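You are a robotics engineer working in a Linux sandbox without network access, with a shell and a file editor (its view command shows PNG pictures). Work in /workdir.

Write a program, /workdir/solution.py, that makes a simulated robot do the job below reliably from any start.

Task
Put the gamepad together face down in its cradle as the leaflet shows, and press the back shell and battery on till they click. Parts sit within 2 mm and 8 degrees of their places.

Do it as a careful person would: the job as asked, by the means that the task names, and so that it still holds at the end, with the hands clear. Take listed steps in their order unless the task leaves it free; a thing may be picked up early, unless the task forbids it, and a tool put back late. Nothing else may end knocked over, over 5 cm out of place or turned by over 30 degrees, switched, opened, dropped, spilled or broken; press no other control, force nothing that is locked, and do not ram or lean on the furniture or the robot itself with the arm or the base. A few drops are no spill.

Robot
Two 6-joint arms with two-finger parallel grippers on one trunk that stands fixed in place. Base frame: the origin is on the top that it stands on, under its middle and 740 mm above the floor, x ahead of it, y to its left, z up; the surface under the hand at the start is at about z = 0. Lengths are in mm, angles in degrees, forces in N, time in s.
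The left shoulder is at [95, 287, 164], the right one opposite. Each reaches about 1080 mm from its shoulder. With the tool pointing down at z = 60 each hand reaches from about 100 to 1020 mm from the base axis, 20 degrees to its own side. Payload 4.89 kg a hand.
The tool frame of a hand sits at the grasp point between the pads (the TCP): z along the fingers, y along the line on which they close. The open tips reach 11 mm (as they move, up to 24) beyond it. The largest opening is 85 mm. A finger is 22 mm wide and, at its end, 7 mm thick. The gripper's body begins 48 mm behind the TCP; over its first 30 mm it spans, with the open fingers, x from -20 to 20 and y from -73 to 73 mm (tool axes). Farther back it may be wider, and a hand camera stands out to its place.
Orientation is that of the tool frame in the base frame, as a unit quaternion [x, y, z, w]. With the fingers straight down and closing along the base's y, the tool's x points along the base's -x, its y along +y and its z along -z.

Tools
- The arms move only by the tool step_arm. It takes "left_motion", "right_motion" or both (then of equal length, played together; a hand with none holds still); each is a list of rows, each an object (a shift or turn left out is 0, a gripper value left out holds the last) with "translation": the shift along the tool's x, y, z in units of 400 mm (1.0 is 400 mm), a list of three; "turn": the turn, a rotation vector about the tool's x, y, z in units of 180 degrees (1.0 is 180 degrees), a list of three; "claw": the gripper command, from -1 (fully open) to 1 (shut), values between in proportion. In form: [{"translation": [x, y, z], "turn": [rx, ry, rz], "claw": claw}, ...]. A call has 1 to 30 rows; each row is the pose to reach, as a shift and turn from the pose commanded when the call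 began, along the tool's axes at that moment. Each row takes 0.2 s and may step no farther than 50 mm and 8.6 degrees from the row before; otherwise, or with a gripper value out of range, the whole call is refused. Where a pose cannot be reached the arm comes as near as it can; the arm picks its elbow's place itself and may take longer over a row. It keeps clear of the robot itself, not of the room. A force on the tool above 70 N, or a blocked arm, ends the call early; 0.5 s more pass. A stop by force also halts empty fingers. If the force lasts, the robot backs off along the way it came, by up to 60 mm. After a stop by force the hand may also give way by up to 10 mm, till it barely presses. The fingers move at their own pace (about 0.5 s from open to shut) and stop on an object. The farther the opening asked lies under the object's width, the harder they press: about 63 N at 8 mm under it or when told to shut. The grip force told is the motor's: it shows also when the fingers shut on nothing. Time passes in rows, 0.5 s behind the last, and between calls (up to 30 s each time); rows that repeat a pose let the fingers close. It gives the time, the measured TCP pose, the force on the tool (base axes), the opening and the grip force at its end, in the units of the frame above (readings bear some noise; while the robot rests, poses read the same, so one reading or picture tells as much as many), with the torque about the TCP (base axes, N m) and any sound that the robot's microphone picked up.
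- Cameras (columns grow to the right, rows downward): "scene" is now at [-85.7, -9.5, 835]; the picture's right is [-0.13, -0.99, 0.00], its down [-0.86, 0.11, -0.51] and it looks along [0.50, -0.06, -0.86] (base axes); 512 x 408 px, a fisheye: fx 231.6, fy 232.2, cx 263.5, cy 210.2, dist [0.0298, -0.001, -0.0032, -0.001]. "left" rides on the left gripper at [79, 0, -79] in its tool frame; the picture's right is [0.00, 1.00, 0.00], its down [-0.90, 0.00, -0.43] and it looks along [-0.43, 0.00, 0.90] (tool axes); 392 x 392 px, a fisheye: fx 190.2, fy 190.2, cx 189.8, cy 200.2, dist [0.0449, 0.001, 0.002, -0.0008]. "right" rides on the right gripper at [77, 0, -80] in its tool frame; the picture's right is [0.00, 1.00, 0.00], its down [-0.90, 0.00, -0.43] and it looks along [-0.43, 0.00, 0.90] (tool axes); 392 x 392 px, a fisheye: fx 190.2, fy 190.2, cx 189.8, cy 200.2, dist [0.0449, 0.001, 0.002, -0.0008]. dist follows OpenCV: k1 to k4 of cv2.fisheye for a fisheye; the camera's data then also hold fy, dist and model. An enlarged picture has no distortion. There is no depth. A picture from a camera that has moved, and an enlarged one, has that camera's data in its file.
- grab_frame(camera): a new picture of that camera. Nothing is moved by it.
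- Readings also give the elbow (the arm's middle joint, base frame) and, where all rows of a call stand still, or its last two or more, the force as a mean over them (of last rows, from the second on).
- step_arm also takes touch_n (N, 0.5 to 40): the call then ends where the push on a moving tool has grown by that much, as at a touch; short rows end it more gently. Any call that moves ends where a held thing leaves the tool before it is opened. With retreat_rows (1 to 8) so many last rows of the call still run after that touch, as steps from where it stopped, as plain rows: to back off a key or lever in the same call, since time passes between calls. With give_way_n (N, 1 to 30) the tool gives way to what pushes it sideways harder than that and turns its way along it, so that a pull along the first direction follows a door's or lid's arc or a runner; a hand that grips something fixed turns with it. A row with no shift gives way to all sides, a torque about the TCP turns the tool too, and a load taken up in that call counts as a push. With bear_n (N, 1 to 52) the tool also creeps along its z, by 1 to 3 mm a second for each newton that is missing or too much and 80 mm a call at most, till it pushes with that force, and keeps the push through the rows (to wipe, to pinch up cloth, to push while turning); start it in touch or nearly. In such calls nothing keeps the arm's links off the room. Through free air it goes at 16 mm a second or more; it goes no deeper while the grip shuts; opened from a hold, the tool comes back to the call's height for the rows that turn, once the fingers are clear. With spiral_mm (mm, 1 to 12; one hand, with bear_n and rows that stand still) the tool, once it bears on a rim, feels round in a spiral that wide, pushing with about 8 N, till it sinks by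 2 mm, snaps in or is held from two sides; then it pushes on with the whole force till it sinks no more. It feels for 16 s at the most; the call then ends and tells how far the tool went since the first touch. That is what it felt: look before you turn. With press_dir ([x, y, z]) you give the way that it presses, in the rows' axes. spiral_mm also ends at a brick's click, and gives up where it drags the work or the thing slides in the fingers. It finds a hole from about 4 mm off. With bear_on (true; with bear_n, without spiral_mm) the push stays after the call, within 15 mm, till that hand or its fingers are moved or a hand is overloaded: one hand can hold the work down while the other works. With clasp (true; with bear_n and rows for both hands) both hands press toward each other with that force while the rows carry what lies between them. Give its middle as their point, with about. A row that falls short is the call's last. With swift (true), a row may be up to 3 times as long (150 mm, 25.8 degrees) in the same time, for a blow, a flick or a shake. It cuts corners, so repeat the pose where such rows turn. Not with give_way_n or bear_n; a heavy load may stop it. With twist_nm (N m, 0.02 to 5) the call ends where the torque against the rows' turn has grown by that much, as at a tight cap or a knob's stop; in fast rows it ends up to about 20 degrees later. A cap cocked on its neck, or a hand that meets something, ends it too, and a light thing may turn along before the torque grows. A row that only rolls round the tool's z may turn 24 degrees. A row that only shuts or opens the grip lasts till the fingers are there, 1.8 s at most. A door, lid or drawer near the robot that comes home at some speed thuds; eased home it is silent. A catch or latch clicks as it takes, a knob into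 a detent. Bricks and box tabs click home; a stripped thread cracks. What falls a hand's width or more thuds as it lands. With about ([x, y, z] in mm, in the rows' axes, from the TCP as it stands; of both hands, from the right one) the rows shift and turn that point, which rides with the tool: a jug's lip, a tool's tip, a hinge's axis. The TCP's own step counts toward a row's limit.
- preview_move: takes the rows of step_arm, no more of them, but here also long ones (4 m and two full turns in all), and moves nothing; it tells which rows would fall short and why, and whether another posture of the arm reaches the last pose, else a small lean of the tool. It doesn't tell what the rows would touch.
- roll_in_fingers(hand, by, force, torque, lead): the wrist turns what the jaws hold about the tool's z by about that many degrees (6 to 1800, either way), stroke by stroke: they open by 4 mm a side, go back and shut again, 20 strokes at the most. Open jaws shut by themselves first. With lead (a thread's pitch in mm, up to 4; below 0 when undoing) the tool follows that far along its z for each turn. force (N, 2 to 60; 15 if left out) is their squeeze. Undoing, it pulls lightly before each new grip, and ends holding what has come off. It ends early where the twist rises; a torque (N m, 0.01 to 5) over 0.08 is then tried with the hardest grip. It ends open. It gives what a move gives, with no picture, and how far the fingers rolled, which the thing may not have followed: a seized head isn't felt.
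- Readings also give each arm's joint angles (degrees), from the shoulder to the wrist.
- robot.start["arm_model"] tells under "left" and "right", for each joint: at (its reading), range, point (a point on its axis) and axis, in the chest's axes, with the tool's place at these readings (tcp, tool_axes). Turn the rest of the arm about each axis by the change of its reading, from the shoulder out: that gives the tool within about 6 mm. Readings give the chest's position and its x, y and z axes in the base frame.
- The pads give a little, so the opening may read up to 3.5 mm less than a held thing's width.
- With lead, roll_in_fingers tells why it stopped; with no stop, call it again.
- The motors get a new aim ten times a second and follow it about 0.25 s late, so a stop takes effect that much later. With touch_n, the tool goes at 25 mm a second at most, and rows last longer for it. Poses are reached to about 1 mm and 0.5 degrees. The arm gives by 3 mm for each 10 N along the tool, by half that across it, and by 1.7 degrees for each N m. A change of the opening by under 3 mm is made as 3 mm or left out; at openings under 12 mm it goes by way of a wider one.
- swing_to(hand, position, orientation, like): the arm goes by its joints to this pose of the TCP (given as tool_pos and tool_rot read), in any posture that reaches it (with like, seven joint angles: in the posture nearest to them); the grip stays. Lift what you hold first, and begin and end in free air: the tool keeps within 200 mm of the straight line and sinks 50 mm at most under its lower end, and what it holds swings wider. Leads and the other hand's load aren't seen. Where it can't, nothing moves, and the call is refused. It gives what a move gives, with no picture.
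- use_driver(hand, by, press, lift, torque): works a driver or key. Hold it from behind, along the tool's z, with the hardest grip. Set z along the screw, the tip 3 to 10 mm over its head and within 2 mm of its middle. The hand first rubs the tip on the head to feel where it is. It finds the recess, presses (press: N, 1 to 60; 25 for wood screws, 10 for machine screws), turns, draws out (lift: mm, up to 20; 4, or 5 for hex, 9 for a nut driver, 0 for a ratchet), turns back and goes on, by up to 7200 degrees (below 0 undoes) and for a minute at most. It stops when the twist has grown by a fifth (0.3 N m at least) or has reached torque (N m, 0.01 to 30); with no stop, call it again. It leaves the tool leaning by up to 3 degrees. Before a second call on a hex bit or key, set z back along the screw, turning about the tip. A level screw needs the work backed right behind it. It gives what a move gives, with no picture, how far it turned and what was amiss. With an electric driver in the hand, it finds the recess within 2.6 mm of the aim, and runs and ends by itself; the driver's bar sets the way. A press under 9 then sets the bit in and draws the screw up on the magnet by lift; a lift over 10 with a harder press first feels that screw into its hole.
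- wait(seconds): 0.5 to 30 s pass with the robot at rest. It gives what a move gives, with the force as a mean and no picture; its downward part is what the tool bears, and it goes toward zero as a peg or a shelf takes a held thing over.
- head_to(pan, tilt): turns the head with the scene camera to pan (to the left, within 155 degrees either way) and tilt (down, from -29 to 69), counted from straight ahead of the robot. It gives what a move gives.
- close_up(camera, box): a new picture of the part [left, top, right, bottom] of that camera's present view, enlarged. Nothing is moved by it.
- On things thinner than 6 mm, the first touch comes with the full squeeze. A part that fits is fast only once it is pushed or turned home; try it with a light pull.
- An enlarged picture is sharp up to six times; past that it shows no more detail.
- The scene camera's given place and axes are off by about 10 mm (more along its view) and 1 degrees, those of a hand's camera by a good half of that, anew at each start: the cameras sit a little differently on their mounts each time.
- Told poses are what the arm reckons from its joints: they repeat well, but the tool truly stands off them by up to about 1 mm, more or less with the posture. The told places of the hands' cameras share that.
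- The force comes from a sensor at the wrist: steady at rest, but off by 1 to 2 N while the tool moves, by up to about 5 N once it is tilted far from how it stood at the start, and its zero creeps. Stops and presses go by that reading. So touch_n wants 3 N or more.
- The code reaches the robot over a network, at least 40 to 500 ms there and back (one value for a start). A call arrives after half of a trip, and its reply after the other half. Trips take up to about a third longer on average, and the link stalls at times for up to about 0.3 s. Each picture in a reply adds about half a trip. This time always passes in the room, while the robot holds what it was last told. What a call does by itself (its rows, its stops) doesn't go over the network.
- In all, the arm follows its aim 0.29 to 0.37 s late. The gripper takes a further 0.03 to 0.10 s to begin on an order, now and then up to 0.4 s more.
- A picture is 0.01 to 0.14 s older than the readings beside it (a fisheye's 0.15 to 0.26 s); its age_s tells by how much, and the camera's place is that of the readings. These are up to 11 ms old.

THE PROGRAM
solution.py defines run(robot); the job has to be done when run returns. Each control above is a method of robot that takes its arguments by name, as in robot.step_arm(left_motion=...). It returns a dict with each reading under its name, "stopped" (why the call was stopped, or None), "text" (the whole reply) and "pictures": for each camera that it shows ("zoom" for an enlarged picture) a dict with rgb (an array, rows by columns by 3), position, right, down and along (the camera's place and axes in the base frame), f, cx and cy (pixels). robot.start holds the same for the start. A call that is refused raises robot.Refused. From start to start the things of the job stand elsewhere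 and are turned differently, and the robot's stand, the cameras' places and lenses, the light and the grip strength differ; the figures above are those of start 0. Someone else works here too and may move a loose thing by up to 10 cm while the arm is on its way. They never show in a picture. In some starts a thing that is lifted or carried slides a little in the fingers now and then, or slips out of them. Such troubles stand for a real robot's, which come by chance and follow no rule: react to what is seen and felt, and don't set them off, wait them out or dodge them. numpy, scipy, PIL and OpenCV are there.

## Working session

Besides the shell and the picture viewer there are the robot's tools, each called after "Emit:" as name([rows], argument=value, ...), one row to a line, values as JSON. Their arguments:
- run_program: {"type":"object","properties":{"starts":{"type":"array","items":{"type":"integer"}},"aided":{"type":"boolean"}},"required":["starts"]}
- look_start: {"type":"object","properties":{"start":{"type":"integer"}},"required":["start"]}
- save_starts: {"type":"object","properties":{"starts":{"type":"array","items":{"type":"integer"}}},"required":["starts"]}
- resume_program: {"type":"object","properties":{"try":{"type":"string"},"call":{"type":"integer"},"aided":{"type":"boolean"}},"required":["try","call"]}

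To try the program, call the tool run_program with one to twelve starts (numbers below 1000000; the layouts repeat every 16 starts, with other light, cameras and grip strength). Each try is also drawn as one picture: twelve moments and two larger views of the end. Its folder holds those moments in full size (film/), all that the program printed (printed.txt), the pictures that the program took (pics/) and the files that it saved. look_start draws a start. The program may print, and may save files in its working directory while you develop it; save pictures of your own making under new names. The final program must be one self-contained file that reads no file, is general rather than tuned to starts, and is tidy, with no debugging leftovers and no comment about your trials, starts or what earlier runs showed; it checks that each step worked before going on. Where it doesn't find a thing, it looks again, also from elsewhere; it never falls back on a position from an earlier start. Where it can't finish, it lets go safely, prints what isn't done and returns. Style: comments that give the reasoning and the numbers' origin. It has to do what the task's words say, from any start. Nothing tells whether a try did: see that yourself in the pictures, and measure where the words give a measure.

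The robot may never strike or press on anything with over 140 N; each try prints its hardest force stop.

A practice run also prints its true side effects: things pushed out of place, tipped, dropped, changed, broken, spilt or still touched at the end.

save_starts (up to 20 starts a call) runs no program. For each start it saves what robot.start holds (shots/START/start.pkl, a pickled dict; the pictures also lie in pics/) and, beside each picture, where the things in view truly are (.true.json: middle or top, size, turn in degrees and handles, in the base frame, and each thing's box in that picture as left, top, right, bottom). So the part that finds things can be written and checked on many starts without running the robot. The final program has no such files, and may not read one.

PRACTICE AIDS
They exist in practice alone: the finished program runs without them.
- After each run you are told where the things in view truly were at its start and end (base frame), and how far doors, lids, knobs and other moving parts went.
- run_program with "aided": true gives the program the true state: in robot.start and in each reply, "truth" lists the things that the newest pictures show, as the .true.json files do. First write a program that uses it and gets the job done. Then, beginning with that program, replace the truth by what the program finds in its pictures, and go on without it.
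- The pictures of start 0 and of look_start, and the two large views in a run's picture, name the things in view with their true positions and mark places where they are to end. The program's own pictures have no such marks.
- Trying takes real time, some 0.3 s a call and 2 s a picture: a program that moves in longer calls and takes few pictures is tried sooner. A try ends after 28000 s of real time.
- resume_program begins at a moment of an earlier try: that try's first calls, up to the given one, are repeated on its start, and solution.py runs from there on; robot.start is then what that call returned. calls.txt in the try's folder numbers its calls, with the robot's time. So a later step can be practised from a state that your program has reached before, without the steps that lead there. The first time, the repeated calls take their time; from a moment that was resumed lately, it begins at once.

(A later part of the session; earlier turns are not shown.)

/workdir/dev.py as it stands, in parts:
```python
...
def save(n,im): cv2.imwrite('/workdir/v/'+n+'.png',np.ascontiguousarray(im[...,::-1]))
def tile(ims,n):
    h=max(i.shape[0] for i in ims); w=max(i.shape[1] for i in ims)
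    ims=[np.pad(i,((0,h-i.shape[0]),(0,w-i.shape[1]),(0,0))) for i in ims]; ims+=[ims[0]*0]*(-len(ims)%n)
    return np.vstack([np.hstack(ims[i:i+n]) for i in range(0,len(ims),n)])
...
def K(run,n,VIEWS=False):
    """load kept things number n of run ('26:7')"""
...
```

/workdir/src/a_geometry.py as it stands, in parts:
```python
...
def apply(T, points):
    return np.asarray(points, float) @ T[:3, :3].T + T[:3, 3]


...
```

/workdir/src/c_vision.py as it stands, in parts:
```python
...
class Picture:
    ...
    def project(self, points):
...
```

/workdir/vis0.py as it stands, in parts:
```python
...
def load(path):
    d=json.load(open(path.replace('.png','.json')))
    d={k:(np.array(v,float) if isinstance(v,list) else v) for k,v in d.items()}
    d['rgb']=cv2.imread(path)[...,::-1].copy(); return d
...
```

Emit:
run_program(starts=[100005,210002,320007,430009,540012,650001,760006,870000,980004,12011,3215,446])

```text
start 100005: the program ran to its end; ended at 1373 s after 851 calls; force stops 0; side effects: none; picture: runs/053_start100005/film.png
truly, at the start (base frame, mm): gamepad face shell middle [390.0, 195.0, 26.0], turned -90.0 degrees; cross key middle [140.0, -83.0, 6.0], turned 143.0 degrees; orange gamepad button middle [236.0, 299.0, 7.0], turned -167.0 degrees; pink gamepad button middle [90.0, 187.0, 6.0], turned 180.0 degrees; blue gamepad button middle [277.0, 315.0, 6.0], turned 2.0 degrees; white gamepad button middle [267.0, 189.0, 16.0], turned -114.0 degrees; menu key strip middle [88.0, -26.0, 6.0], turned 118.0 degrees; shoulder key middle [118.0, 86.0, 5.0], turned 2.0 degrees; shoulder key middle [317.0, 127.0, 15.0], turned -103.0 degrees; small vibration motor middle [169.0, 210.0, 7.0], turned -88.0 degrees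; small vibration motor middle [234.0, 224.0, 19.0], turned 55.0 degrees; rubber contact pad middle [228.0, -145.0, 21.0], turned -90.0 degrees; rubber contact pad middle [228.0, -210.0, 21.0], turned -90.0 degrees; gamepad circuit board middle [300.0, -210.0, 23.0], turned -90.0 degrees; gamepad back shell middle [395.0, -210.0, 19.0], turned -90.0 degrees; clip-on battery middle [374.0, 70.0, 17.0], turned -83.0 degrees
truly, at the end (base frame, mm): gamepad face shell middle [256.0, -10.0, 33.0], turned -90.0 degrees; orange gamepad button middle [274.0, 38.0, 26.0], turned -97.0 degrees; blue gamepad button middle [261.0, 26.0, 26.0], turned 94.0 degrees; white gamepad button middle [273.0, -10.0, 26.0], turned 36.0 degrees; shoulder key middle [292.0, -50.0, 30.0], turned -90.0 degrees; shoulder key middle [292.0, 30.0, 30.0], turned -89.0 degrees; small vibration motor middle [229.0, 43.0, 34.0], turned -47.0 degrees; gamepad back shell middle [256.0, -10.0, 42.0], turned -90.0 degrees; clip-on battery middle [268.0, -10.0, 55.0], turned -90.0 degrees; gamepad kit board middle [320.0, -10.0, 10.0], turned -90.0 degrees; gamepad cradle middle [255.0, -10.0, 20.0], turned -90.0 degrees; gamepad leaflet middle [585.0, 11.0, 133.0], turned -86.0 degrees
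cross key: as the cross key sits in the fingers, they have no room at its seat
motor: the motor is not held as meant
The gamepad is put together; the back shell and the battery have clicked.

start 210002: the program ran to its end; ended at 1578 s after 995 calls; force stops 0; side effects: none; picture: runs/053_start210002/film.png
truly, at the start (base frame, mm): gamepad face shell middle [401.0, 214.0, 26.0], turned -80.0 degrees; green gamepad button middle [177.0, 200.0, 6.0], turned 86.0 degrees; pink gamepad button middle [240.0, 262.0, 16.0], turned -132.0 degrees; shoulder key middle [161.0, 134.0, 5.0], turned -176.0 degrees; shoulder key middle [242.0, 193.0, 15.0], turned 42.0 degrees; small vibration motor middle [283.0, 307.0, 8.0], turned 4.0 degrees; small vibration motor middle [300.0, 154.0, 19.0], turned -108.0 degrees; rubber contact pad middle [228.0, -145.0, 21.0], turned -90.0 degrees; rubber contact pad middle [228.0, -210.0, 21.0], turned -90.0 degrees; gamepad circuit board middle [300.0, -210.0, 23.0], turned -90.0 degrees; gamepad back shell middle [395.0, -210.0, 19.0], turned -90.0 degrees; clip-on battery middle [436.0, -56.0, 17.0], turned 85.0 degrees; gamepad leaflet middle [613.0, -20.0, 133.0], turned -88.0 degrees; springs case middle [660.0, 510.0, 32.0], turned -87.0 degrees; fuses case middle [667.0, 342.0, 32.0], turned -92.0 degrees; gamepad kit board middle [320.0, -10.0, 10.0], turned -90.0 degrees
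truly, at the end (base frame, mm): gamepad face shell middle [256.0, -10.0, 33.0], turned -90.0 degrees; green gamepad button middle [262.0, 50.0, 26.0], turned -87.0 degrees; pink gamepad button middle [249.0, 38.0, 26.0], turned 169.0 degrees; shoulder key middle [293.0, -50.0, 30.0], turned -89.0 degrees; shoulder key middle [293.0, 30.0, 30.0], turned -91.0 degrees; small vibration motor middle [230.0, -63.0, 34.0], turned -126.0 degrees; small vibration motor middle [230.0, 42.0, 34.0], turned -48.0 degrees; gamepad back shell middle [256.0, -10.0, 42.0], turned -90.0 degrees; clip-on battery middle [268.0, -10.0, 55.0], turned 90.0 degrees; gamepad kit board middle [320.0, -10.0, 10.0], turned -90.0 degrees; gamepad cradle middle [255.0, -10.0, 20.0], turned -90.0 degrees; gamepad leaflet middle [613.0, -20.0, 133.0], turned -88.0 degrees
orange button: the orange button is no longer where it was seen
The gamepad is put together; the back shell and the battery have clicked.

start 320007: the program ran to its end; ended at 1487 s after 902 calls; force stops 0; side effects: none; picture: runs/053_start320007/film.png
truly, at the start (base frame, mm): gamepad face shell middle [390.0, 195.0, 26.0], turned -90.0 degrees; cross key middle [174.0, 197.0, 6.0], turned -173.0 degrees; orange gamepad button middle [185.0, 315.0, 6.0], turned 135.0 degrees; menu key strip middle [281.0, 128.0, 16.0], turned 136.0 degrees; shoulder key middle [172.0, 119.0, 6.0], turned 169.0 degrees; small vibration motor middle [326.0, 279.0, 19.0], turned 163.0 degrees; small vibration motor middle [170.0, 54.0, 9.0], turned 120.0 degrees; rubber contact pad middle [228.0, -145.0, 21.0], turned -90.0 degrees; rubber contact pad middle [228.0, -210.0, 21.0], turned -90.0 degrees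; gamepad circuit board middle [300.0, -210.0, 23.0], turned -90.0 degrees; gamepad back shell middle [395.0, -210.0, 19.0], turned -90.0 degrees; clip-on battery middle [383.0, 42.0, 17.0], turned -25.0 degrees; gamepad leaflet middle [603.0, 12.0, 133.0], turned -85.0 degrees; fuses case middle [667.0, 342.0, 32.0], turned -92.0 degrees; springs case middle [660.0, 510.0, 32.0], turned -87.0 degrees; gamepad kit board middle [320.0, -10.0, 10.0], turned -90.0 degrees
truly, at the end (base frame, mm): gamepad face shell middle [256.0, -10.0, 33.0], turned -90.0 degrees; menu key strip middle [253.0, -10.0, 27.0], turned 90.0 degrees; shoulder key middle [292.0, -50.0, 30.0], turned 90.0 degrees; small vibration motor middle [230.0, -63.0, 34.0], turned 164.0 degrees; gamepad back shell middle [256.0, -10.0, 42.0], turned -90.0 degrees; clip-on battery middle [268.0, -10.0, 55.0], turned -90.0 degrees; gamepad kit board middle [320.0, -10.0, 10.0], turned -90.0 degrees; gamepad cradle middle [255.0, -10.0, 20.0], turned -90.0 degrees; gamepad leaflet middle [603.0, 12.0, 133.0], turned -85.0 degrees
cross key: as the cross key sits in the fingers, they have no room at its seat
motor: it is no longer seen in its seat
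The gamepad is put together; the back shell and the battery have clicked.

start 430009: the program ran to its end; ended at 1418 s after 914 calls; force stops 0; side effects: none; picture: runs/053_start430009/film.png
truly, at the start (base frame, mm): gamepad face shell middle [393.0, 176.0, 26.0], turned 89.0 degrees; cross key middle [91.0, 190.0, 6.0], turned -3.0 degrees; orange gamepad button middle [314.0, 236.0, 16.0], turned -147.0 degrees; pink gamepad button middle [309.0, 274.0, 16.0], turned -122.0 degrees; shoulder key middle [176.0, 176.0, 5.0], turned 91.0 degrees; shoulder key middle [214.0, 182.0, 15.0], turned -33.0 degrees; rubber contact pad middle [228.0, -145.0, 21.0], turned -90.0 degrees; rubber contact pad middle [228.0, -210.0, 21.0], turned -90.0 degrees; gamepad circuit board middle [300.0, -210.0, 23.0], turned -90.0 degrees; gamepad back shell middle [395.0, -210.0, 19.0], turned -90.0 degrees; clip-on battery middle [371.0, 26.0, 17.0], turned -147.0 degrees; fuses case middle [667.0, 342.0, 32.0], turned -92.0 degrees; gamepad leaflet middle [597.0, -7.0, 133.0], turned -83.0 degrees; springs case middle [660.0, 510.0, 32.0], turned -87.0 degrees; gamepad kit board middle [320.0, -10.0, 10.0], turned -90.0 degrees; gamepad cradle middle [255.0, -10.0, 20.0], turned -90.0 degrees
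truly, at the end (base frame, mm): gamepad face shell middle [256.0, -10.0, 33.0], turned -90.0 degrees; shoulder key middle [293.0, -51.0, 30.0], turned -90.0 degrees; gamepad back shell middle [256.0, -10.0, 42.0], turned -90.0 degrees; clip-on battery middle [268.0, -10.0, 55.0], turned -90.0 degrees; gamepad kit board middle [320.0, -10.0, 10.0], turned -90.0 degrees; gamepad cradle middle [255.0, -10.0, 20.0], turned -90.0 degrees; gamepad leaflet middle [597.0, -7.0, 133.0], turned -83.0 degrees
blue button: the blue button is no longer where it was seen
motor: stopped in row 11 (right hand): the held thing left the tool; the commanded pose is now the measured one
The gamepad is put together; the back shell and the battery have clicked.

start 540012: the program ran to its end; ended at 1354 s after 894 calls; force stops 0; side effects: none; picture: runs/053_start540012/film.png
truly, at the start (base frame, mm): gamepad face shell middle [390.0, 195.0, 26.0], turned -90.0 degrees; orange gamepad button middle [155.0, 156.0, 6.0], turned 11.0 degrees; green gamepad button middle [289.0, 255.0, 16.0], turned -98.0 degrees; blue gamepad button middle [175.0, -16.0, 6.0], turned 118.0 degrees; white gamepad button middle [182.0, 230.0, 7.0], turned -105.0 degrees; shoulder key middle [361.0, 307.0, 9.0], turned -101.0 degrees; small vibration motor middle [263.0, 312.0, 7.0], turned 1.0 degrees; small vibration motor middle [216.0, 138.0, 19.0], turned -55.0 degrees; rubber contact pad middle [228.0, -145.0, 21.0], turned -90.0 degrees; rubber contact pad middle [228.0, -210.0, 21.0], turned -90.0 degrees; gamepad circuit board middle [300.0, -210.0, 23.0], turned -90.0 degrees; gamepad back shell middle [395.0, -210.0, 19.0], turned -90.0 degrees; clip-on battery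 middle [392.0, 31.0, 17.0], turned -86.0 degrees; gamepad leaflet middle [599.0, -105.0, 133.0], turned -86.0 degrees; springs case middle [660.0, 510.0, 32.0], turned -87.0 degrees; fuses case middle [667.0, 342.0, 32.0], turned -92.0 degrees
truly, at the end (base frame, mm): gamepad face shell middle [255.0, -10.0, 33.0], turned -90.0 degrees; green gamepad button middle [261.0, 50.0, 26.0], turned 162.0 degrees; shoulder key middle [292.0, -50.0, 30.0], turned -90.0 degrees; small vibration motor middle [229.0, -63.0, 34.0], turned 52.0 degrees; small vibration motor middle [229.0, 43.0, 34.0], turned -146.0 degrees; gamepad back shell middle [255.0, -10.0, 42.0], turned -90.0 degrees; clip-on battery middle [267.0, -10.0, 55.0], turned -90.0 degrees; gamepad kit board middle [320.0, -10.0, 10.0], turned -90.0 degrees; gamepad cradle middle [255.0, -10.0, 20.0], turned -90.0 degrees; gamepad leaflet middle [599.0, -105.0, 133.0], turned -86.0 degrees
cross key: as the cross key sits in the fingers, they have no room at its seat
contact pad: the contact pad is not held as meant
The gamepad is put together; the back shell and the battery have clicked.

start 650001: the program ran to its end; ended at 1352 s after 780 calls; force stops 0; side effects: none; picture: runs/053_start650001/film.png
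truly, at the start (base frame, mm): gamepad face shell middle [390.0, 95.0, 26.0], turned -90.0 degrees; cross key middle [296.0, 201.0, 11.0], turned -65.0 degrees; pink gamepad button middle [268.0, 155.0, 16.0], turned -30.0 degrees; blue gamepad button middle [206.0, 178.0, 16.0], turned 63.0 degrees; shoulder key middle [82.0, 195.0, 5.0], turned -26.0 degrees; shoulder key middle [350.0, 203.0, 5.0], turned -147.0 degrees; rubber contact pad middle [228.0, -245.0, 21.0], turned -90.0 degrees; rubber contact pad middle [228.0, -310.0, 21.0], turned -90.0 degrees; gamepad circuit board middle [300.0, -310.0, 23.0], turned -90.0 degrees; gamepad back shell middle [407.0, -300.0, 19.0], turned -91.0 degrees; clip-on battery middle [356.0, -120.0, 17.0], turned -34.0 degrees; gamepad leaflet middle [575.0, -163.0, 133.0], turned -92.0 degrees; fuses case middle [667.0, 242.0, 32.0], turned -92.0 degrees; gamepad kit board middle [320.0, -110.0, 10.0], turned -90.0 degrees; hinges case middle [657.0, -615.0, 32.0], turned -95.0 degrees; springs case middle [660.0, 410.0, 32.0], turned -87.0 degrees
truly, at the end (base frame, mm): gamepad face shell middle [256.0, -110.0, 33.0], turned -90.0 degrees; cross key middle [262.0, -158.0, 26.0], turned 89.0 degrees; pink gamepad button middle [250.0, -63.0, 26.0], turned -57.0 degrees; blue gamepad button middle [262.0, -75.0, 26.0], turned -57.0 degrees; shoulder key middle [292.0, -150.0, 30.0], turned -90.0 degrees; rubber contact pad middle [262.0, -158.0, 35.0], turned 180.0 degrees; rubber contact pad middle [262.0, -62.0, 35.0], turned 91.0 degrees; gamepad circuit board middle [263.0, -111.0, 41.0], turned -90.0 degrees; gamepad back shell middle [256.0, -110.0, 42.0], turned -90.0 degrees; clip-on battery middle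 [268.0, -110.0, 55.0], turned -90.0 degrees; gamepad kit board middle [320.0, -110.0, 10.0], turned -90.0 degrees; gamepad cradle middle [255.0, -110.0, 20.0], turned -90.0 degrees; gamepad leaflet middle [575.0, -163.0, 133.0], turned -92.0 degrees; duster middle [298.0, 335.0, 23.0], its own corners [[287.0, 423.0, 25.0], [280.0, 337.0, 5.0], [260.0, 279.0, 10.0], [378.0, 336.0, 6.0]], 19% lying open; rag tub middle [290.0, 335.0, 20.0], turned -90.0 degrees
menu strip: stopped in row 17 (right hand): the held thing left the tool; the commanded pose is now the measured one
menu strip: stopped in row 12 (right hand): the held thing left the tool; the commanded pose is now the measured one
The gamepad is put together; the back shell and the battery have clicked.

start 760006: the program ran to its end; ended at 1589 s after 795 calls; force stops 0; side effects: none; picture: runs/053_start760006/film.png
truly, at the start (base frame, mm): gamepad face shell middle [432.0, 109.0, 23.0], turned -95.0 degrees; cross key middle [58.0, -110.0, 6.0], turned 174.0 degrees; orange gamepad button middle [190.0, 228.0, 6.0], turned 105.0 degrees; green gamepad button middle [352.0, 116.0, 16.0], turned -127.0 degrees; pink gamepad button middle [218.0, 128.0, 16.0], turned 88.0 degrees; blue gamepad button middle [115.0, 51.0, 6.0], turned 175.0 degrees; white gamepad button middle [338.0, 184.0, 16.0], turned -170.0 degrees; menu key strip middle [295.0, 138.0, 16.0], turned 98.0 degrees; shoulder key middle [277.0, 205.0, 5.0], turned -166.0 degrees; small vibration motor middle [169.0, 153.0, 9.0], turned 139.0 degrees; small vibration motor middle [264.0, 154.0, 19.0], turned 110.0 degrees; rubber contact pad middle [228.0, -245.0, 21.0], turned -90.0 degrees; rubber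 contact pad middle [228.0, -310.0, 21.0], turned -90.0 degrees; gamepad circuit board middle [300.0, -310.0, 23.0], turned -90.0 degrees; gamepad back shell middle [395.0, -310.0, 19.0], turned -90.0 degrees; clip-on battery middle [442.0, -85.0, 17.0], turned -173.0 degrees
truly, at the end (base frame, mm): gamepad face shell middle [256.0, -110.0, 33.0], turned -90.0 degrees; orange gamepad button middle [274.0, -62.0, 26.0], turned -115.0 degrees; green gamepad button middle [262.0, -50.0, 26.0], turned 150.0 degrees; pink gamepad button middle [249.0, -62.0, 26.0], turned -148.0 degrees; blue gamepad button middle [262.0, -75.0, 26.0], turned 24.0 degrees; white gamepad button middle [274.0, -110.0, 26.0], turned -169.0 degrees; menu key strip middle [253.0, -110.0, 27.0], turned -90.0 degrees; shoulder key middle [293.0, -150.0, 30.0], turned -90.0 degrees; shoulder key middle [293.0, -70.0, 30.0], turned -90.0 degrees; small vibration motor middle [229.0, -163.0, 34.0], turned 108.0 degrees; small vibration motor middle [229.0, -57.0, 34.0], turned 6.0 degrees; rubber contact pad middle [262.0, -158.0, 35.0], turned 1.0 degrees; rubber contact pad middle [262.0, -62.0, 35.0], turned 90.0 degrees; gamepad circuit board middle [263.0, -110.0, 41.0], turned -90.0 degrees; gamepad back shell middle [256.0, -110.0, 42.0], turned -90.0 degrees; clip-on battery middle [268.0, -110.0, 55.0], turned -90.0 degrees
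blue button: the blue button is not held as meant
cross key: as the cross key sits in the fingers, they have no room at its seat
The gamepad is put together; the back shell and the battery have clicked.

start 870000: the program ran to its end; ended at 1383 s after 735 calls; force stops 0; side effects: none; picture: runs/053_start870000/film.png
truly, at the start (base frame, mm): gamepad face shell middle [390.0, 195.0, 26.0], turned -90.0 degrees; cross key middle [113.0, -76.0, 6.0], turned -121.0 degrees; menu key strip middle [275.0, 256.0, 16.0], turned 61.0 degrees; shoulder key middle [216.0, 168.0, 15.0], turned 82.0 degrees; shoulder key middle [350.0, 310.0, 6.0], turned -176.0 degrees; small vibration motor middle [258.0, 160.0, 19.0], turned 19.0 degrees; rubber contact pad middle [228.0, -145.0, 21.0], turned -90.0 degrees; rubber contact pad middle [228.0, -210.0, 21.0], turned -90.0 degrees; gamepad circuit board middle [300.0, -210.0, 23.0], turned -90.0 degrees; gamepad back shell middle [395.0, -210.0, 19.0], turned -90.0 degrees; clip-on battery middle [431.0, -19.0, 17.0], turned -115.0 degrees; gamepad leaflet middle [587.0, -78.0, 133.0], turned -89.0 degrees; fuses case middle [667.0, 342.0, 32.0], turned -92.0 degrees; springs case middle [660.0, 510.0, 32.0], turned -87.0 degrees; gamepad kit board middle [320.0, -10.0, 10.0], turned -90.0 degrees; gamepad cradle middle [255.0, -10.0, 20.0], turned -90.0 degrees
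truly, at the end (base frame, mm): gamepad face shell middle [256.0, -10.0, 33.0], turned -90.0 degrees; menu key strip middle [253.0, -10.0, 27.0], turned 90.0 degrees; shoulder key middle [293.0, 30.0, 30.0], turned -90.0 degrees; shoulder key middle [293.0, -49.0, 30.0], turned 90.0 degrees; small vibration motor middle [229.0, 43.0, 34.0], turned -25.0 degrees; gamepad back shell middle [256.0, -10.0, 42.0], turned -90.0 degrees; clip-on battery middle [268.0, -10.0, 55.0], turned -90.0 degrees; gamepad kit board middle [320.0, -10.0, 10.0], turned -90.0 degrees; gamepad cradle middle [255.0, -10.0, 20.0], turned -90.0 degrees; gamepad leaflet middle [587.0, -78.0, 133.0], turned -89.0 degrees
cross key: as the cross key sits in the fingers, they have no room at its seat
The gamepad is put together; the back shell and the battery have clicked.

start 980004: the program ran to its end; ended at 1448 s after 814 calls; force stops 0; side effects: none; picture: runs/053_start980004/film.png
truly, at the start (base frame, mm): gamepad face shell middle [390.0, 295.0, 26.0], turned -90.0 degrees; cross key middle [237.0, 223.0, 16.0], turned -122.0 degrees; orange gamepad button middle [140.0, 121.0, 6.0], turned 73.0 degrees; green gamepad button middle [233.0, 401.0, 7.0], turned 167.0 degrees; pink gamepad button middle [364.0, 404.0, 6.0], turned -15.0 degrees; blue gamepad button middle [132.0, 197.0, 6.0], turned -100.0 degrees; shoulder key middle [271.0, 352.0, 15.0], turned -90.0 degrees; small vibration motor middle [165.0, 315.0, 9.0], turned -92.0 degrees; small vibration motor middle [176.0, 275.0, 9.0], turned 83.0 degrees; rubber contact pad middle [228.0, -45.0, 21.0], turned -90.0 degrees; rubber contact pad middle [228.0, -110.0, 21.0], turned -90.0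 degrees; gamepad circuit board middle [300.0, -110.0, 23.0], turned -90.0 degrees; gamepad back shell middle [395.0, -110.0, 19.0], turned -90.0 degrees; clip-on battery middle [422.0, 35.0, 17.0], turned 82.0 degrees; gamepad leaflet middle [614.0, 75.0, 133.0], turned -90.0 degrees; gamepad kit board middle [320.0, 90.0, 10.0], turned -90.0 degrees
truly, at the end (base frame, mm): gamepad face shell middle [256.0, 90.0, 33.0], turned -90.0 degrees; cross key middle [262.0, 43.0, 26.0], turned 0.0 degrees; green gamepad button middle [262.0, 151.0, 26.0], turned -143.0 degrees; pink gamepad button middle [249.0, 139.0, 26.0], turned 168.0 degrees; shoulder key middle [293.0, 130.0, 30.0], turned -90.0 degrees; shoulder key middle [293.0, 50.0, 30.0], turned -89.0 degrees; small vibration motor middle [230.0, 37.0, 34.0], turned 58.0 degrees; small vibration motor middle [229.0, 143.0, 34.0], turned 22.0 degrees; gamepad back shell middle [256.0, 90.0, 42.0], turned -90.0 degrees; clip-on battery middle [268.0, 90.0, 55.0], turned 90.0 degrees; gamepad kit board middle [320.0, 90.0, 10.0], turned -90.0 degrees; gamepad cradle middle [255.0, 90.0, 20.0], turned -90.0 degrees; gamepad leaflet middle [614.0, 75.0, 133.0], turned -90.0 degrees
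The gamepad is put together; the back shell and the battery have clicked.

start 12011: the program ran to its end; ended at 1142 s after 724 calls; force stops 0; side effects: none; picture: runs/053_start12011/film.png
truly, at the start (base frame, mm): gamepad face shell middle [402.0, 126.0, 26.0], turned -79.0 degrees; cross key middle [240.0, 209.0, 16.0], turned -97.0 degrees; pink gamepad button middle [341.0, 268.0, 6.0], turned -57.0 degrees; white gamepad button middle [300.0, 70.0, 16.0], turned 65.0 degrees; small vibration motor middle [340.0, 228.0, 19.0], turned -178.0 degrees; rubber contact pad middle [228.0, -195.0, 21.0], turned -90.0 degrees; rubber contact pad middle [228.0, -260.0, 21.0], turned -90.0 degrees; gamepad circuit board middle [300.0, -260.0, 23.0], turned -90.0 degrees; gamepad back shell middle [395.0, -260.0, 19.0], turned -90.0 degrees; clip-on battery middle [412.0, -111.0, 17.0], turned -126.0 degrees; gamepad leaflet middle [587.0, -130.0, 133.0], turned -90.0 degrees; fuses case middle [667.0, 292.0, 32.0], turned -92.0 degrees; springs case middle [660.0, 460.0, 32.0], turned -87.0 degrees; hinges case middle [657.0, -565.0, 32.0], turned -95.0 degrees; gamepad kit board middle [320.0, -60.0, 10.0], turned -90.0 degrees; duster middle [298.0, 385.0, 23.0], its own corners [[287.0, 473.0, 25.0], [280.0, 387.0, 5.0], [259.0, 329.0, 10.0], [378.0, 386.0, 6.0]], 19% lying open
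truly, at the end (base frame, mm): gamepad face shell middle [256.0, -60.0, 33.0], turned -90.0 degrees; pink gamepad button middle [250.0, -12.0, 26.0], turned -56.0 degrees; white gamepad button middle [274.0, -60.0, 26.0], turned -115.0 degrees; shoulder key middle [293.0, -99.0, 30.0], turned -90.0 degrees; shoulder key middle [293.0, -20.0, 30.0], turned -90.0 degrees; small vibration motor middle [230.0, -7.0, 34.0], turned -148.0 degrees; gamepad back shell middle [256.0, -60.0, 42.0], turned -90.0 degrees; clip-on battery middle [268.0, -60.0, 55.0], turned -90.0 degrees; gamepad kit board middle [320.0, -60.0, 10.0], turned -90.0 degrees; gamepad cradle middle [255.0, -60.0, 20.0], turned -90.0 degrees; gamepad leaflet middle [587.0, -130.0, 133.0], turned -90.0 degrees; duster middle [298.0, 385.0, 23.0], its own corners [[287.0, 473.0, 25.0], [280.0, 387.0, 5.0], [259.0, 329.0, 10.0], [378.0, 386.0, 6.0]], 19% lying open
cross key: as the cross key sits in the fingers, they have no room at its seat
The gamepad is put together; the back shell and the battery have clicked.

start 3215: the program ran to its end; ended at 1101 s after 725 calls; force stops 0; side effects: none; picture: runs/053_start3215/film.png
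truly, at the start (base frame, mm): gamepad face shell middle [386.0, 123.0, 26.0], turned 94.0 degrees; cross key middle [244.0, 308.0, 6.0], turned -146.0 degrees; pink gamepad button middle [176.0, 95.0, 6.0], turned 140.0 degrees; blue gamepad button middle [358.0, 318.0, 6.0], turned -150.0 degrees; white gamepad button middle [291.0, 132.0, 16.0], turned -132.0 degrees; shoulder key middle [181.0, 166.0, 6.0], turned 91.0 degrees; small vibration motor middle [322.0, 245.0, 19.0], turned -19.0 degrees; small vibration motor middle [295.0, 285.0, 19.0], turned 53.0 degrees; rubber contact pad middle [228.0, -145.0, 21.0], turned -90.0 degrees; rubber contact pad middle [228.0, -210.0, 21.0], turned -90.0 degrees; gamepad circuit board middle [300.0, -210.0, 23.0], turned -90.0 degrees; gamepad back shell middle [395.0, -210.0, 19.0], turned -90.0 degrees; clip-on battery middle [370.0, -34.0, 17.0], turned -108.0 degrees; fuses case middle [667.0, 342.0, 32.0], turned -92.0 degrees; gamepad leaflet middle [610.0, 33.0, 133.0], turned -89.0 degrees; hinges case middle [657.0, -515.0, 32.0], turned -95.0 degrees
truly, at the end (base frame, mm): gamepad face shell middle [256.0, -10.0, 33.0], turned -90.0 degrees; cross key middle [262.0, -58.0, 26.0], turned -91.0 degrees; pink gamepad button middle [250.0, 38.0, 26.0], turned 69.0 degrees; blue gamepad button middle [262.0, 25.0, 26.0], turned 135.0 degrees; white gamepad button middle [274.0, -10.0, 26.0], turned 5.0 degrees; shoulder key middle [292.0, -50.0, 30.0], turned -90.0 degrees; shoulder key middle [293.0, 30.0, 30.0], turned -90.0 degrees; small vibration motor middle [229.0, 42.0, 34.0], turned -154.0 degrees; small vibration motor middle [229.0, -63.0, 34.0], turned -112.0 degrees; rubber contact pad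 middle [262.0, 38.0, 35.0], turned -90.0 degrees; rubber contact pad middle [262.0, -58.0, 35.0], turned -90.0 degrees; gamepad circuit board middle [263.0, -10.0, 41.0], turned -90.0 degrees; gamepad back shell middle [256.0, -10.0, 42.0], turned -90.0 degrees; clip-on battery middle [268.0, -10.0, 55.0], turned -90.0 degrees; gamepad kit board middle [320.0, -10.0, 10.0], turned -90.0 degrees; gamepad cradle middle [255.0, -10.0, 20.0], turned -90.0 degrees
The gamepad is put together; the back shell and the battery have clicked.

start 446: the program ran to its end; ended at 1090 s after 748 calls; force stops 0; side effects: none; picture: runs/053_start446/film.png
truly, at the start (base frame, mm): gamepad face shell middle [397.0, 56.0, 26.0], turned -85.0 degrees; cross key middle [337.0, 168.0, 16.0], turned -61.0 degrees; orange gamepad button middle [175.0, 73.0, 6.0], turned -94.0 degrees; green gamepad button middle [145.0, 137.0, 6.0], turned -4.0 degrees; blue gamepad button middle [219.0, 154.0, 16.0], turned -174.0 degrees; menu key strip middle [133.0, -166.0, 6.0], turned 31.0 degrees; small vibration motor middle [312.0, 121.0, 19.0], turned 168.0 degrees; small vibration motor middle [225.0, 60.0, 19.0], turned 102.0 degrees; rubber contact pad middle [228.0, -245.0, 21.0], turned -90.0 degrees; rubber contact pad middle [228.0, -310.0, 21.0], turned -90.0 degrees; gamepad circuit board middle [300.0, -310.0, 23.0], turned -90.0 degrees; gamepad back shell middle [405.0, -247.0, 19.0], turned 109.0 degrees; clip-on battery middle [430.0, -74.0, 17.0], turned -74.0 degrees; fuses case middle [667.0, 242.0, 32.0], turned -92.0 degrees; gamepad leaflet middle [601.0, -125.0, 133.0], turned -95.0 degrees; springs case middle [660.0, 410.0, 32.0],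 turned -87.0 degrees
truly, at the end (base frame, mm): gamepad face shell middle [256.0, -110.0, 33.0], turned -90.0 degrees; cross key middle [262.0, -157.0, 26.0], turned -88.0 degrees; blue gamepad button middle [262.0, -74.0, 26.0], turned 53.0 degrees; shoulder key middle [292.0, -70.0, 30.0], turned -90.0 degrees; shoulder key middle [293.0, -149.0, 30.0], turned -88.0 degrees; small vibration motor middle [230.0, -163.0, 34.0], turned 154.0 degrees; small vibration motor middle [229.0, -56.0, 34.0], turned -4.0 degrees; rubber contact pad middle [262.0, -157.0, 35.0], turned -1.0 degrees; rubber contact pad middle [262.0, -61.0, 35.0], turned 90.0 degrees; gamepad circuit board middle [263.0, -109.0, 41.0], turned -90.0 degrees; gamepad back shell middle [256.0, -110.0, 42.0], turned -90.0 degrees; clip-on battery middle [268.0, -109.0, 55.0], turned -90.0 degrees; gamepad kit board middle [320.0, -110.0, 10.0], turned -90.0 degrees; gamepad cradle middle [255.0, -110.0, 20.0], turned -90.0 degrees; gamepad leaflet middle [601.0, -125.0, 133.0], turned -95.0 degrees; duster middle [299.0, 335.0, 23.0], its own corners [[287.0, 423.0, 25.0], [280.0, 337.0, 5.0], [260.0, 279.0, 10.0], [378.0, 336.0, 6.0]], 19% lying open
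motor: stopped in row 6 (right hand): the held thing left the tool; the commanded pose is now the measured one
battery: stopped in row 7 (right hand): the held thing left the tool; the commanded pose is now the measured one
The gamepad is put together; the back shell and the battery have clicked.
```

View /workdir/runs/053_start870000/film.png

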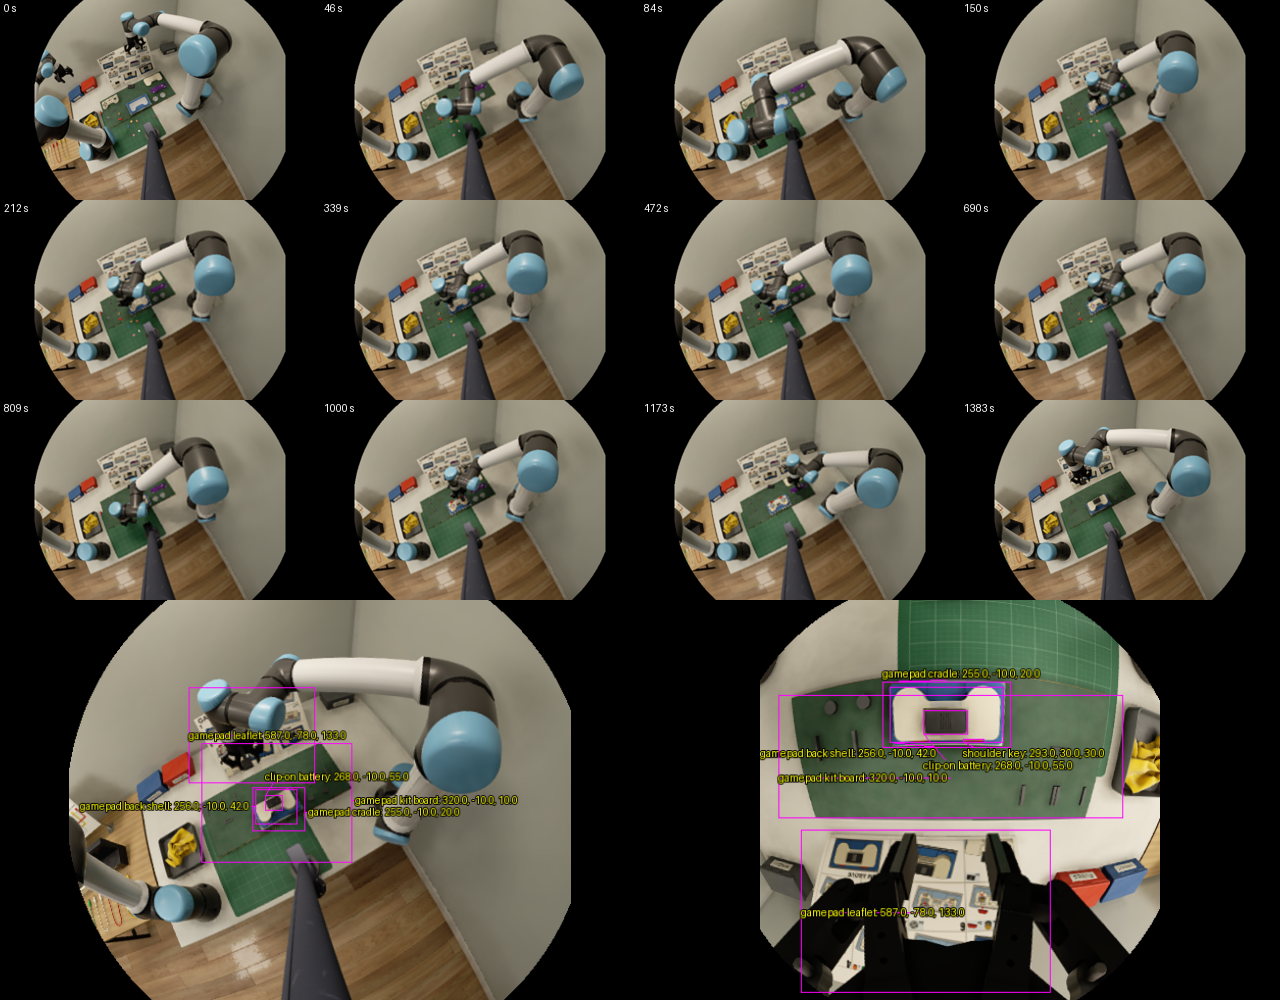

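```bash
cd /workdir && cat dev.py | head -80; cat brief.sh; grep -n "shoulder" runs/053_start870000/log.txt | cut -c1-200; ls runs/053_start870000 | head -100 | tr '\n' ' '
```

```text
import pickle,glob,time
import numpy as np
np.set_printoptions(precision=2,suppress=True,linewidth=170)
for f in sorted(glob.glob('/workdir/src/[a-y]*_*.py')): exec(compile(open(f).read(),f,'exec'))
def P(d):
    p=Picture(d,pose(d['position'],np.stack([d['right'],d['down'],d['along']],1)))
    if 'tool' in d: p.tool=pose(*d['tool']); p.opening=d.get('w',85)
    return p
def draw(p,items,s=2,g=1.0,crop=None,others=()):
    im=cv2.resize((255*(p.rgb/255.)**(1/g)).astype(np.uint8),None,fx=s,fy=s,interpolation=cv2.INTER_CUBIC)
    for solid,T in items:
        e=Edges(p,solid,T,others)
        if not len(e): continue
        for q,o in zip(p.project(apply(T,e.points)),e.outline):
            cv2.circle(im,tuple(np.round(((q+.5)*s-.5)*8).astype(int)),8,(255,0,0) if o else (0,128,255),-1,cv2.LINE_AA,3)
    if crop: c=int(crop*s); im=im[c:-c,c:-c]
    return im[::-1,::-1]
def save(n,im): cv2.imwrite('/workdir/v/'+n+'.png',np.ascontiguousarray(im[...,::-1]))
def tile(ims,n):
    h=max(i.shape[0] for i in ims); w=max(i.shape[1] for i in ims)
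    ims=[np.pad(i,((0,h-i.shape[0]),(0,w-i.shape[1]),(0,0))) for i in ims]; ims+=[ims[0]*0]*(-len(ims)%n)
    return np.vstack([np.hstack(ims[i:i+n]) for i in range(0,len(ims),n)])
def show(T): return '%s yaw %.1f tilt %.1f'%(T[:3,3],heading(T[:3,0]),tilt_of(T))
def dims(pics,solid,Ts,reaches=(1.5,1,.6,.4),groups=None,minn=12):
    """per edge group: shift (dx,dy,dz) and growth"""
    import copy
    if not isinstance(Ts,list): Ts=[Ts]*len(pics)
    for g in np.unique(solid.group):
        if g%3==2 or (groups and g not in groups): continue
        V=[(Edges(p,solid,T,keep=solid.group==g),T) for p,T in zip(pics,Ts)]; V=[(v,T) for v,T in V if len(v)>2]
        if sum(len(v) for v,_ in V)<minn: continue
        x=np.zeros(4)
        def setp(x):
            for v,T in V: v.points=solid.points[v.index]+x[:3]+x[3]*solid.face_a[v.index]
        def mis(x): setp(x); return np.concatenate([v.misses(T) for v,T in V])
        for r in reaches:
            setp(x)
            for v,T in V: v.match(T,r)
            h=mis(x); J=np.array([mis(x+.01*e)-h for e in np.eye(4)]).T/.01; w=np.concatenate([v.weights for v,_ in V])
            x=x+robust_step(h,J,w,r,0.05)
        h=mis(x); q=solid.points[solid.group==g]
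        sup=(w*np.exp(-(h/.2)**2)).mean()
        if sup>.15 and abs(x).max()>.17: print(' %s c%.0f,%.0f z%.1f s%.0fx%.0f -> %.1f %.1f %.1f g%.2f s%.1f'%('T' if g%3==0 else 'B',*((q.max(0)+q.min(0))/2)[:2],q[0,2],*np.ptp(q,axis=0)[:2],*x,sup))
def U(d):
    p=Picture(dict(rgb=cv2.imdecode(d['rgb'],1),f=d['f'][0],fy=d['f'][1],cx=d['centre'][0],cy=d['centre'][1],dist=d['dist'],model='fisheye' if d['dist'] is not None else ''),d['camera'])
    p.tool,p.opening,p.told=d['tool'],d['opening'],d['told']; return p
def Zp(run): return pickle.load(open(glob.glob('/workdir/runs/%03d_*/z.pkl'%run)[0],'rb'))
def Zs(run): return {int(f.split('start')[1].split('/')[0]):pickle.load(open(f,'rb')) for f in glob.glob('/workdir/runs/%03d_*/z.pkl'%run)}
def white_of(v):
    px=np.vstack([U(d).rgb.reshape(-1,3) for d in v['survey'][:3]]).astype(float)
    px=px[(px.max(1)<250)&(px.min(1)>.6*px.max(1))]; b=px.sum(1); return np.median(px[b>np.percentile(b,60)],0)
def UW(ds,w):
    o=[U(d) for d in ds]
    for p in o: p.white=w
    return o
def kind_of(n):
    for k in [*BUTTONS.values()]:
        if n.split()[0]==k.name.split()[0]: return k
    for w,k in (('strip',STRIP),('cross',CROSS),('motor',MOTOR),('shoulder',KEY),('contact',PAD),('circuit',CIRCUIT),('face',FACE),('back',BACK),('battery',BATTERY)):
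        if w in n: return k
import hashlib,os
_IDX={}; VIEWS=False
def rundir(r):
    r=str(r); a=r.split(':'); return glob.glob('/workdir/runs/%03d_*%s'%(int(a[0]),'start'+a[1] if len(a)>1 else ''))[0]
def pic_index(d):
    if d not in _IDX:
        f=d+'/index.pkl'
        if not os.path.exists(f): pickle.dump({hashlib.md5(np.ascontiguousarray(cv2.imread(p)[...,::-1]).tobytes()).hexdigest():p for p in glob.glob(d+'/pics/*.png')},open(f,'wb'))
        _IDX[d]=pickle.load(open(f,'rb'))
    return _IDX[d]
def K(run,n,VIEWS=False):
    """load kept things number n of run ('26:7')"""
    d=rundir(run); f=glob.glob(d+'/k%03d_*.pkl'%n)[0]; overs=[]
    class L(pickle.Unpickler):
        def persistent_load(self,p):
            if p[0]=='name': return eval(p[1],globals())
            if p[0]=='over':
                o=Overhead.__new__(Overhead); overs.append((o,p)); return o
            _,h,cam,f,c,dist,tool,opening,white=p
            q=Picture(dict(rgb=cv2.imread(pic_index(d)[h])[...,::-1],f=f[0],fy=f[1],cx=c[0],cy=c[1],dist=dist,model='fisheye' if dist is not None else ''),cam)
#!/bin/bash
# brief.sh RUN START FROM TO
sed -n "/===== $3/,/===== $4/p" runs/0$1_start$2/log.txt | grep -v "share\b.*sunk\|begin\|gamepad \|again\| down \|closed\| held " | sed 's/^\[ *[0-9]*\] //; s/support/s/; s/inside/i/; s/ score / /; s/examine [a-z]* [a-z]* /ex /; s/stopped in row.*/TOUCH/; s/refused/r/' | cut -c1-120
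154:[1213] ===== shoulder key t 836.2
155:[1240] examine shoulder key [216. 169.  15.] -> [215.88, 168.53, 10.51] y172.2 t0.0 support 0.48 inside 0.91 score 0.84
166:[1286] CHECK shoulder key [-0.14 -0.12  0.24] [-0.2  2.1 -0.5] support 0.57 share 0.81 raised 0.57
167:[1286] ===== shoulder key t 895.5
168:[1310] examine shoulder key [351. 310.   6.] -> [350.58, 305.03, 5.41] y153.3 t90.7 support 0.45 inside 0.85 score 0.79
176:[1391] examine shoulder key [365.   5.  16.] -> [365.78, 5.04, 9.65] y0.5 t0.0 support 0.50 inside 0.89 score 0.86
189:[1451] CHECK shoulder key [-0.13  0.07  0.16] [-0.4  1.9 -0.4] support 0.56 share 0.79 raised 0.57
200:[1457] CHECK shoulder key [0.1  0.02 0.4 ] [-0.6  0.1 -0.4] support 0.53 share 0.71 raised 0.47
201:[1457] CHECK shoulder key [0.06 0.11 0.21] [-0.3  0.2  0. ] support 0.55 share 0.74 raised 0.57
239:[1654] CHECK shoulder key [0.12 0.11 0.37] [-0.1 -0.1 -0.1] support 0.53 share 0.71 raised 0.52
240:[1654] CHECK shoulder key [0.08 0.11 0.24] [-0.2  0.3 -0. ] support 0.55 share 0.74 raised 0.55
260:[1731] CHECK shoulder key [-0.04  0.18  0.48] [0.6 0.4 0.4] support 0.55 share 0.75 raised 0.56
261:[1731] CHECK shoulder key [ 0.08 -0.11  0.4 ] [-1.1  0.4 -0.5] support 0.57 share 0.75 raised 0.58
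calls.txt film film.png k001_survey.pkl k002_examine.pkl k003_choose.pkl k004_again.pkl k005_both.pkl k006_seat.pkl k007_examine.pkl k008_choose.pkl k009_again.pkl k010_both.pkl k011_seat.pkl k012_examine.pkl k013_choose.pkl k014_again.pkl k015_both.pkl k016_seat.pkl k017_examine.pkl k018_choose.pkl k019_again.pkl k020_both.pkl k021_seat.pkl k022_examine.pkl k023_choose.pkl k024_again.pkl k025_both.pkl k026_seat.pkl k027_examine.pkl k028_choose.pkl k029_again.pkl k030_both.pkl k031_seat.pkl k032_examine.pkl k033_choose.pkl k034_again.pkl k035_both.pkl k036_seat.pkl k037_examine.pkl k038_choose.pkl k039_again.pkl k040_arms.pkl k041_examine.pkl k042_choose.pkl k043_again.pkl k044_arms.pkl k045_both.pkl k046_seat.pkl k047_examine.pkl k048_choose.pkl k049_again.pkl k050_both.pkl k051_seat.pkl k052_examine.pkl k053_choose.pkl k054_again.pkl k055_both.pkl k056_seat.pkl k057_examine.pkl k058_choose.pkl k059_again.pkl k060_both.pkl k061_seat.pkl k062_examine.pkl k063_choose.pkl k064_again.pkl k065_examine.pkl k066_choose.pkl k067_again.pkl k068_both.pkl k069_seat.pkl k070_strays.pkl k071_strays.pkl k072_examine.pkl k073_choose.pkl k074_again.pkl k075_both.pkl k076_seat.pkl k077_examine.pkl k078_examine.pkl k079_choose.pkl k080_again.pkl k081_both.pkl k082_seat.pkl k083_strays.pkl k084_examine.pkl k085_choose.pkl k086_again.pkl k087_both.pkl k088_seat.pkl k089_strays.pkl k090_examine.pkl k091_choose.pkl k092_again.pkl k093_both.pkl k094_seat.pkl k095_examine.pkl k096_choose.pkl k097_again.pkl 
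```

```bash
cd /workdir && python3 - <<'E'
import json,glob,re,collections
seen=collections.defaultdict(list)
for f in sorted(glob.glob('shots/*/pics/*.true.json')):
    s=int(f.split('/')[1])
    d=json.load(open(f))
    items=d if isinstance(d,list) else d.get('things',d)
    if s==int(sorted(glob.glob('shots/*'))[0].split('/')[1]) and 'scene' in f: print(json.dumps(items)[:600])
    for t in items:
        if 'shoulder' in t.get('name',''):
            k=(tuple(t.get('middle',t.get('top'))),tuple(t.get('size',[])),t.get('turn'))
            if k not in [a for a,_ in seen[s%16]]: seen[s%16].append((k,s))
for l in sorted(seen):
    print(l,seen[l])
E
```

```text
Traceback (most recent call last):
  File "<stdin>", line 10, in <module>
TypeError: 'NoneType' object is not iterable
```

```bash
cd /workdir && f=$(ls shots/*/pics/*scene.true.json | head -1); head -c 700 $f; echo; ls shots | tr '\n' ' '
```

```text
{"time_s": 0.0, "things": [{"name": "gamepad face shell", "centre": [390.0, 195.0, 26.0], "size": [152.0, 78.0, 20.0], "yaw": -90.0, "tilt": 0, "foot_top_z": [16.0, 36.0], "box": [183, 206, 220, 228]}, {"name": "cross key", "centre": [113.0, -76.0, 6.0], "size": [29.0, 29.0, 13.0], "yaw": -121.0, "tilt": 0, "foot_top_z": [0.0, 13.0], "box": [272, 273, 281, 282]}, {"name": "orange gamepad button", "centre": [143.0, 59.0, 6.0], "size": [14.0, 14.0, 13.0], "yaw": -53.0, "tilt": 0, "foot_top_z": [0.0, 13.0]}, {"name": "blue gamepad button", "centre": [137.0, 135.0, 6.0], "size": [14.0, 14.0, 13.0], "yaw": 45.0, "tilt": 0, "foot_top_z": [0.0, 13.0]}, {"name": "menu key strip", "centre": [275.0, 2
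0 1 10 102 11 12 13 14 15 2 3 33 35 36 4 43 46 49 5 51 52 54 59 6 62 65 67 68 7 70 75 8 81 86 9 91 97 
```

```bash
cd /workdir && cat > t63.py <<'E'
from dev import *
ims=[]
for n in (62,65):
    b,pics,kind,spot,T=K('53:870000',n)
    for p in pics:
        c=p.project(apply(T,kind.solid.middle)).round().astype(int); h=95
        im=np.pad(p.rgb,((h,h),(h,h),(0,0)))[c[1]:c[1]+2*h,c[0]:c[0]+2*h]
        ims.append(cv2.resize(im,None,fx=2,fy=2,interpolation=cv2.INTER_CUBIC)[::-1,::-1])
save('key',tile(ims,3))
E
python3 t63.py
```

```text
(no output)
```

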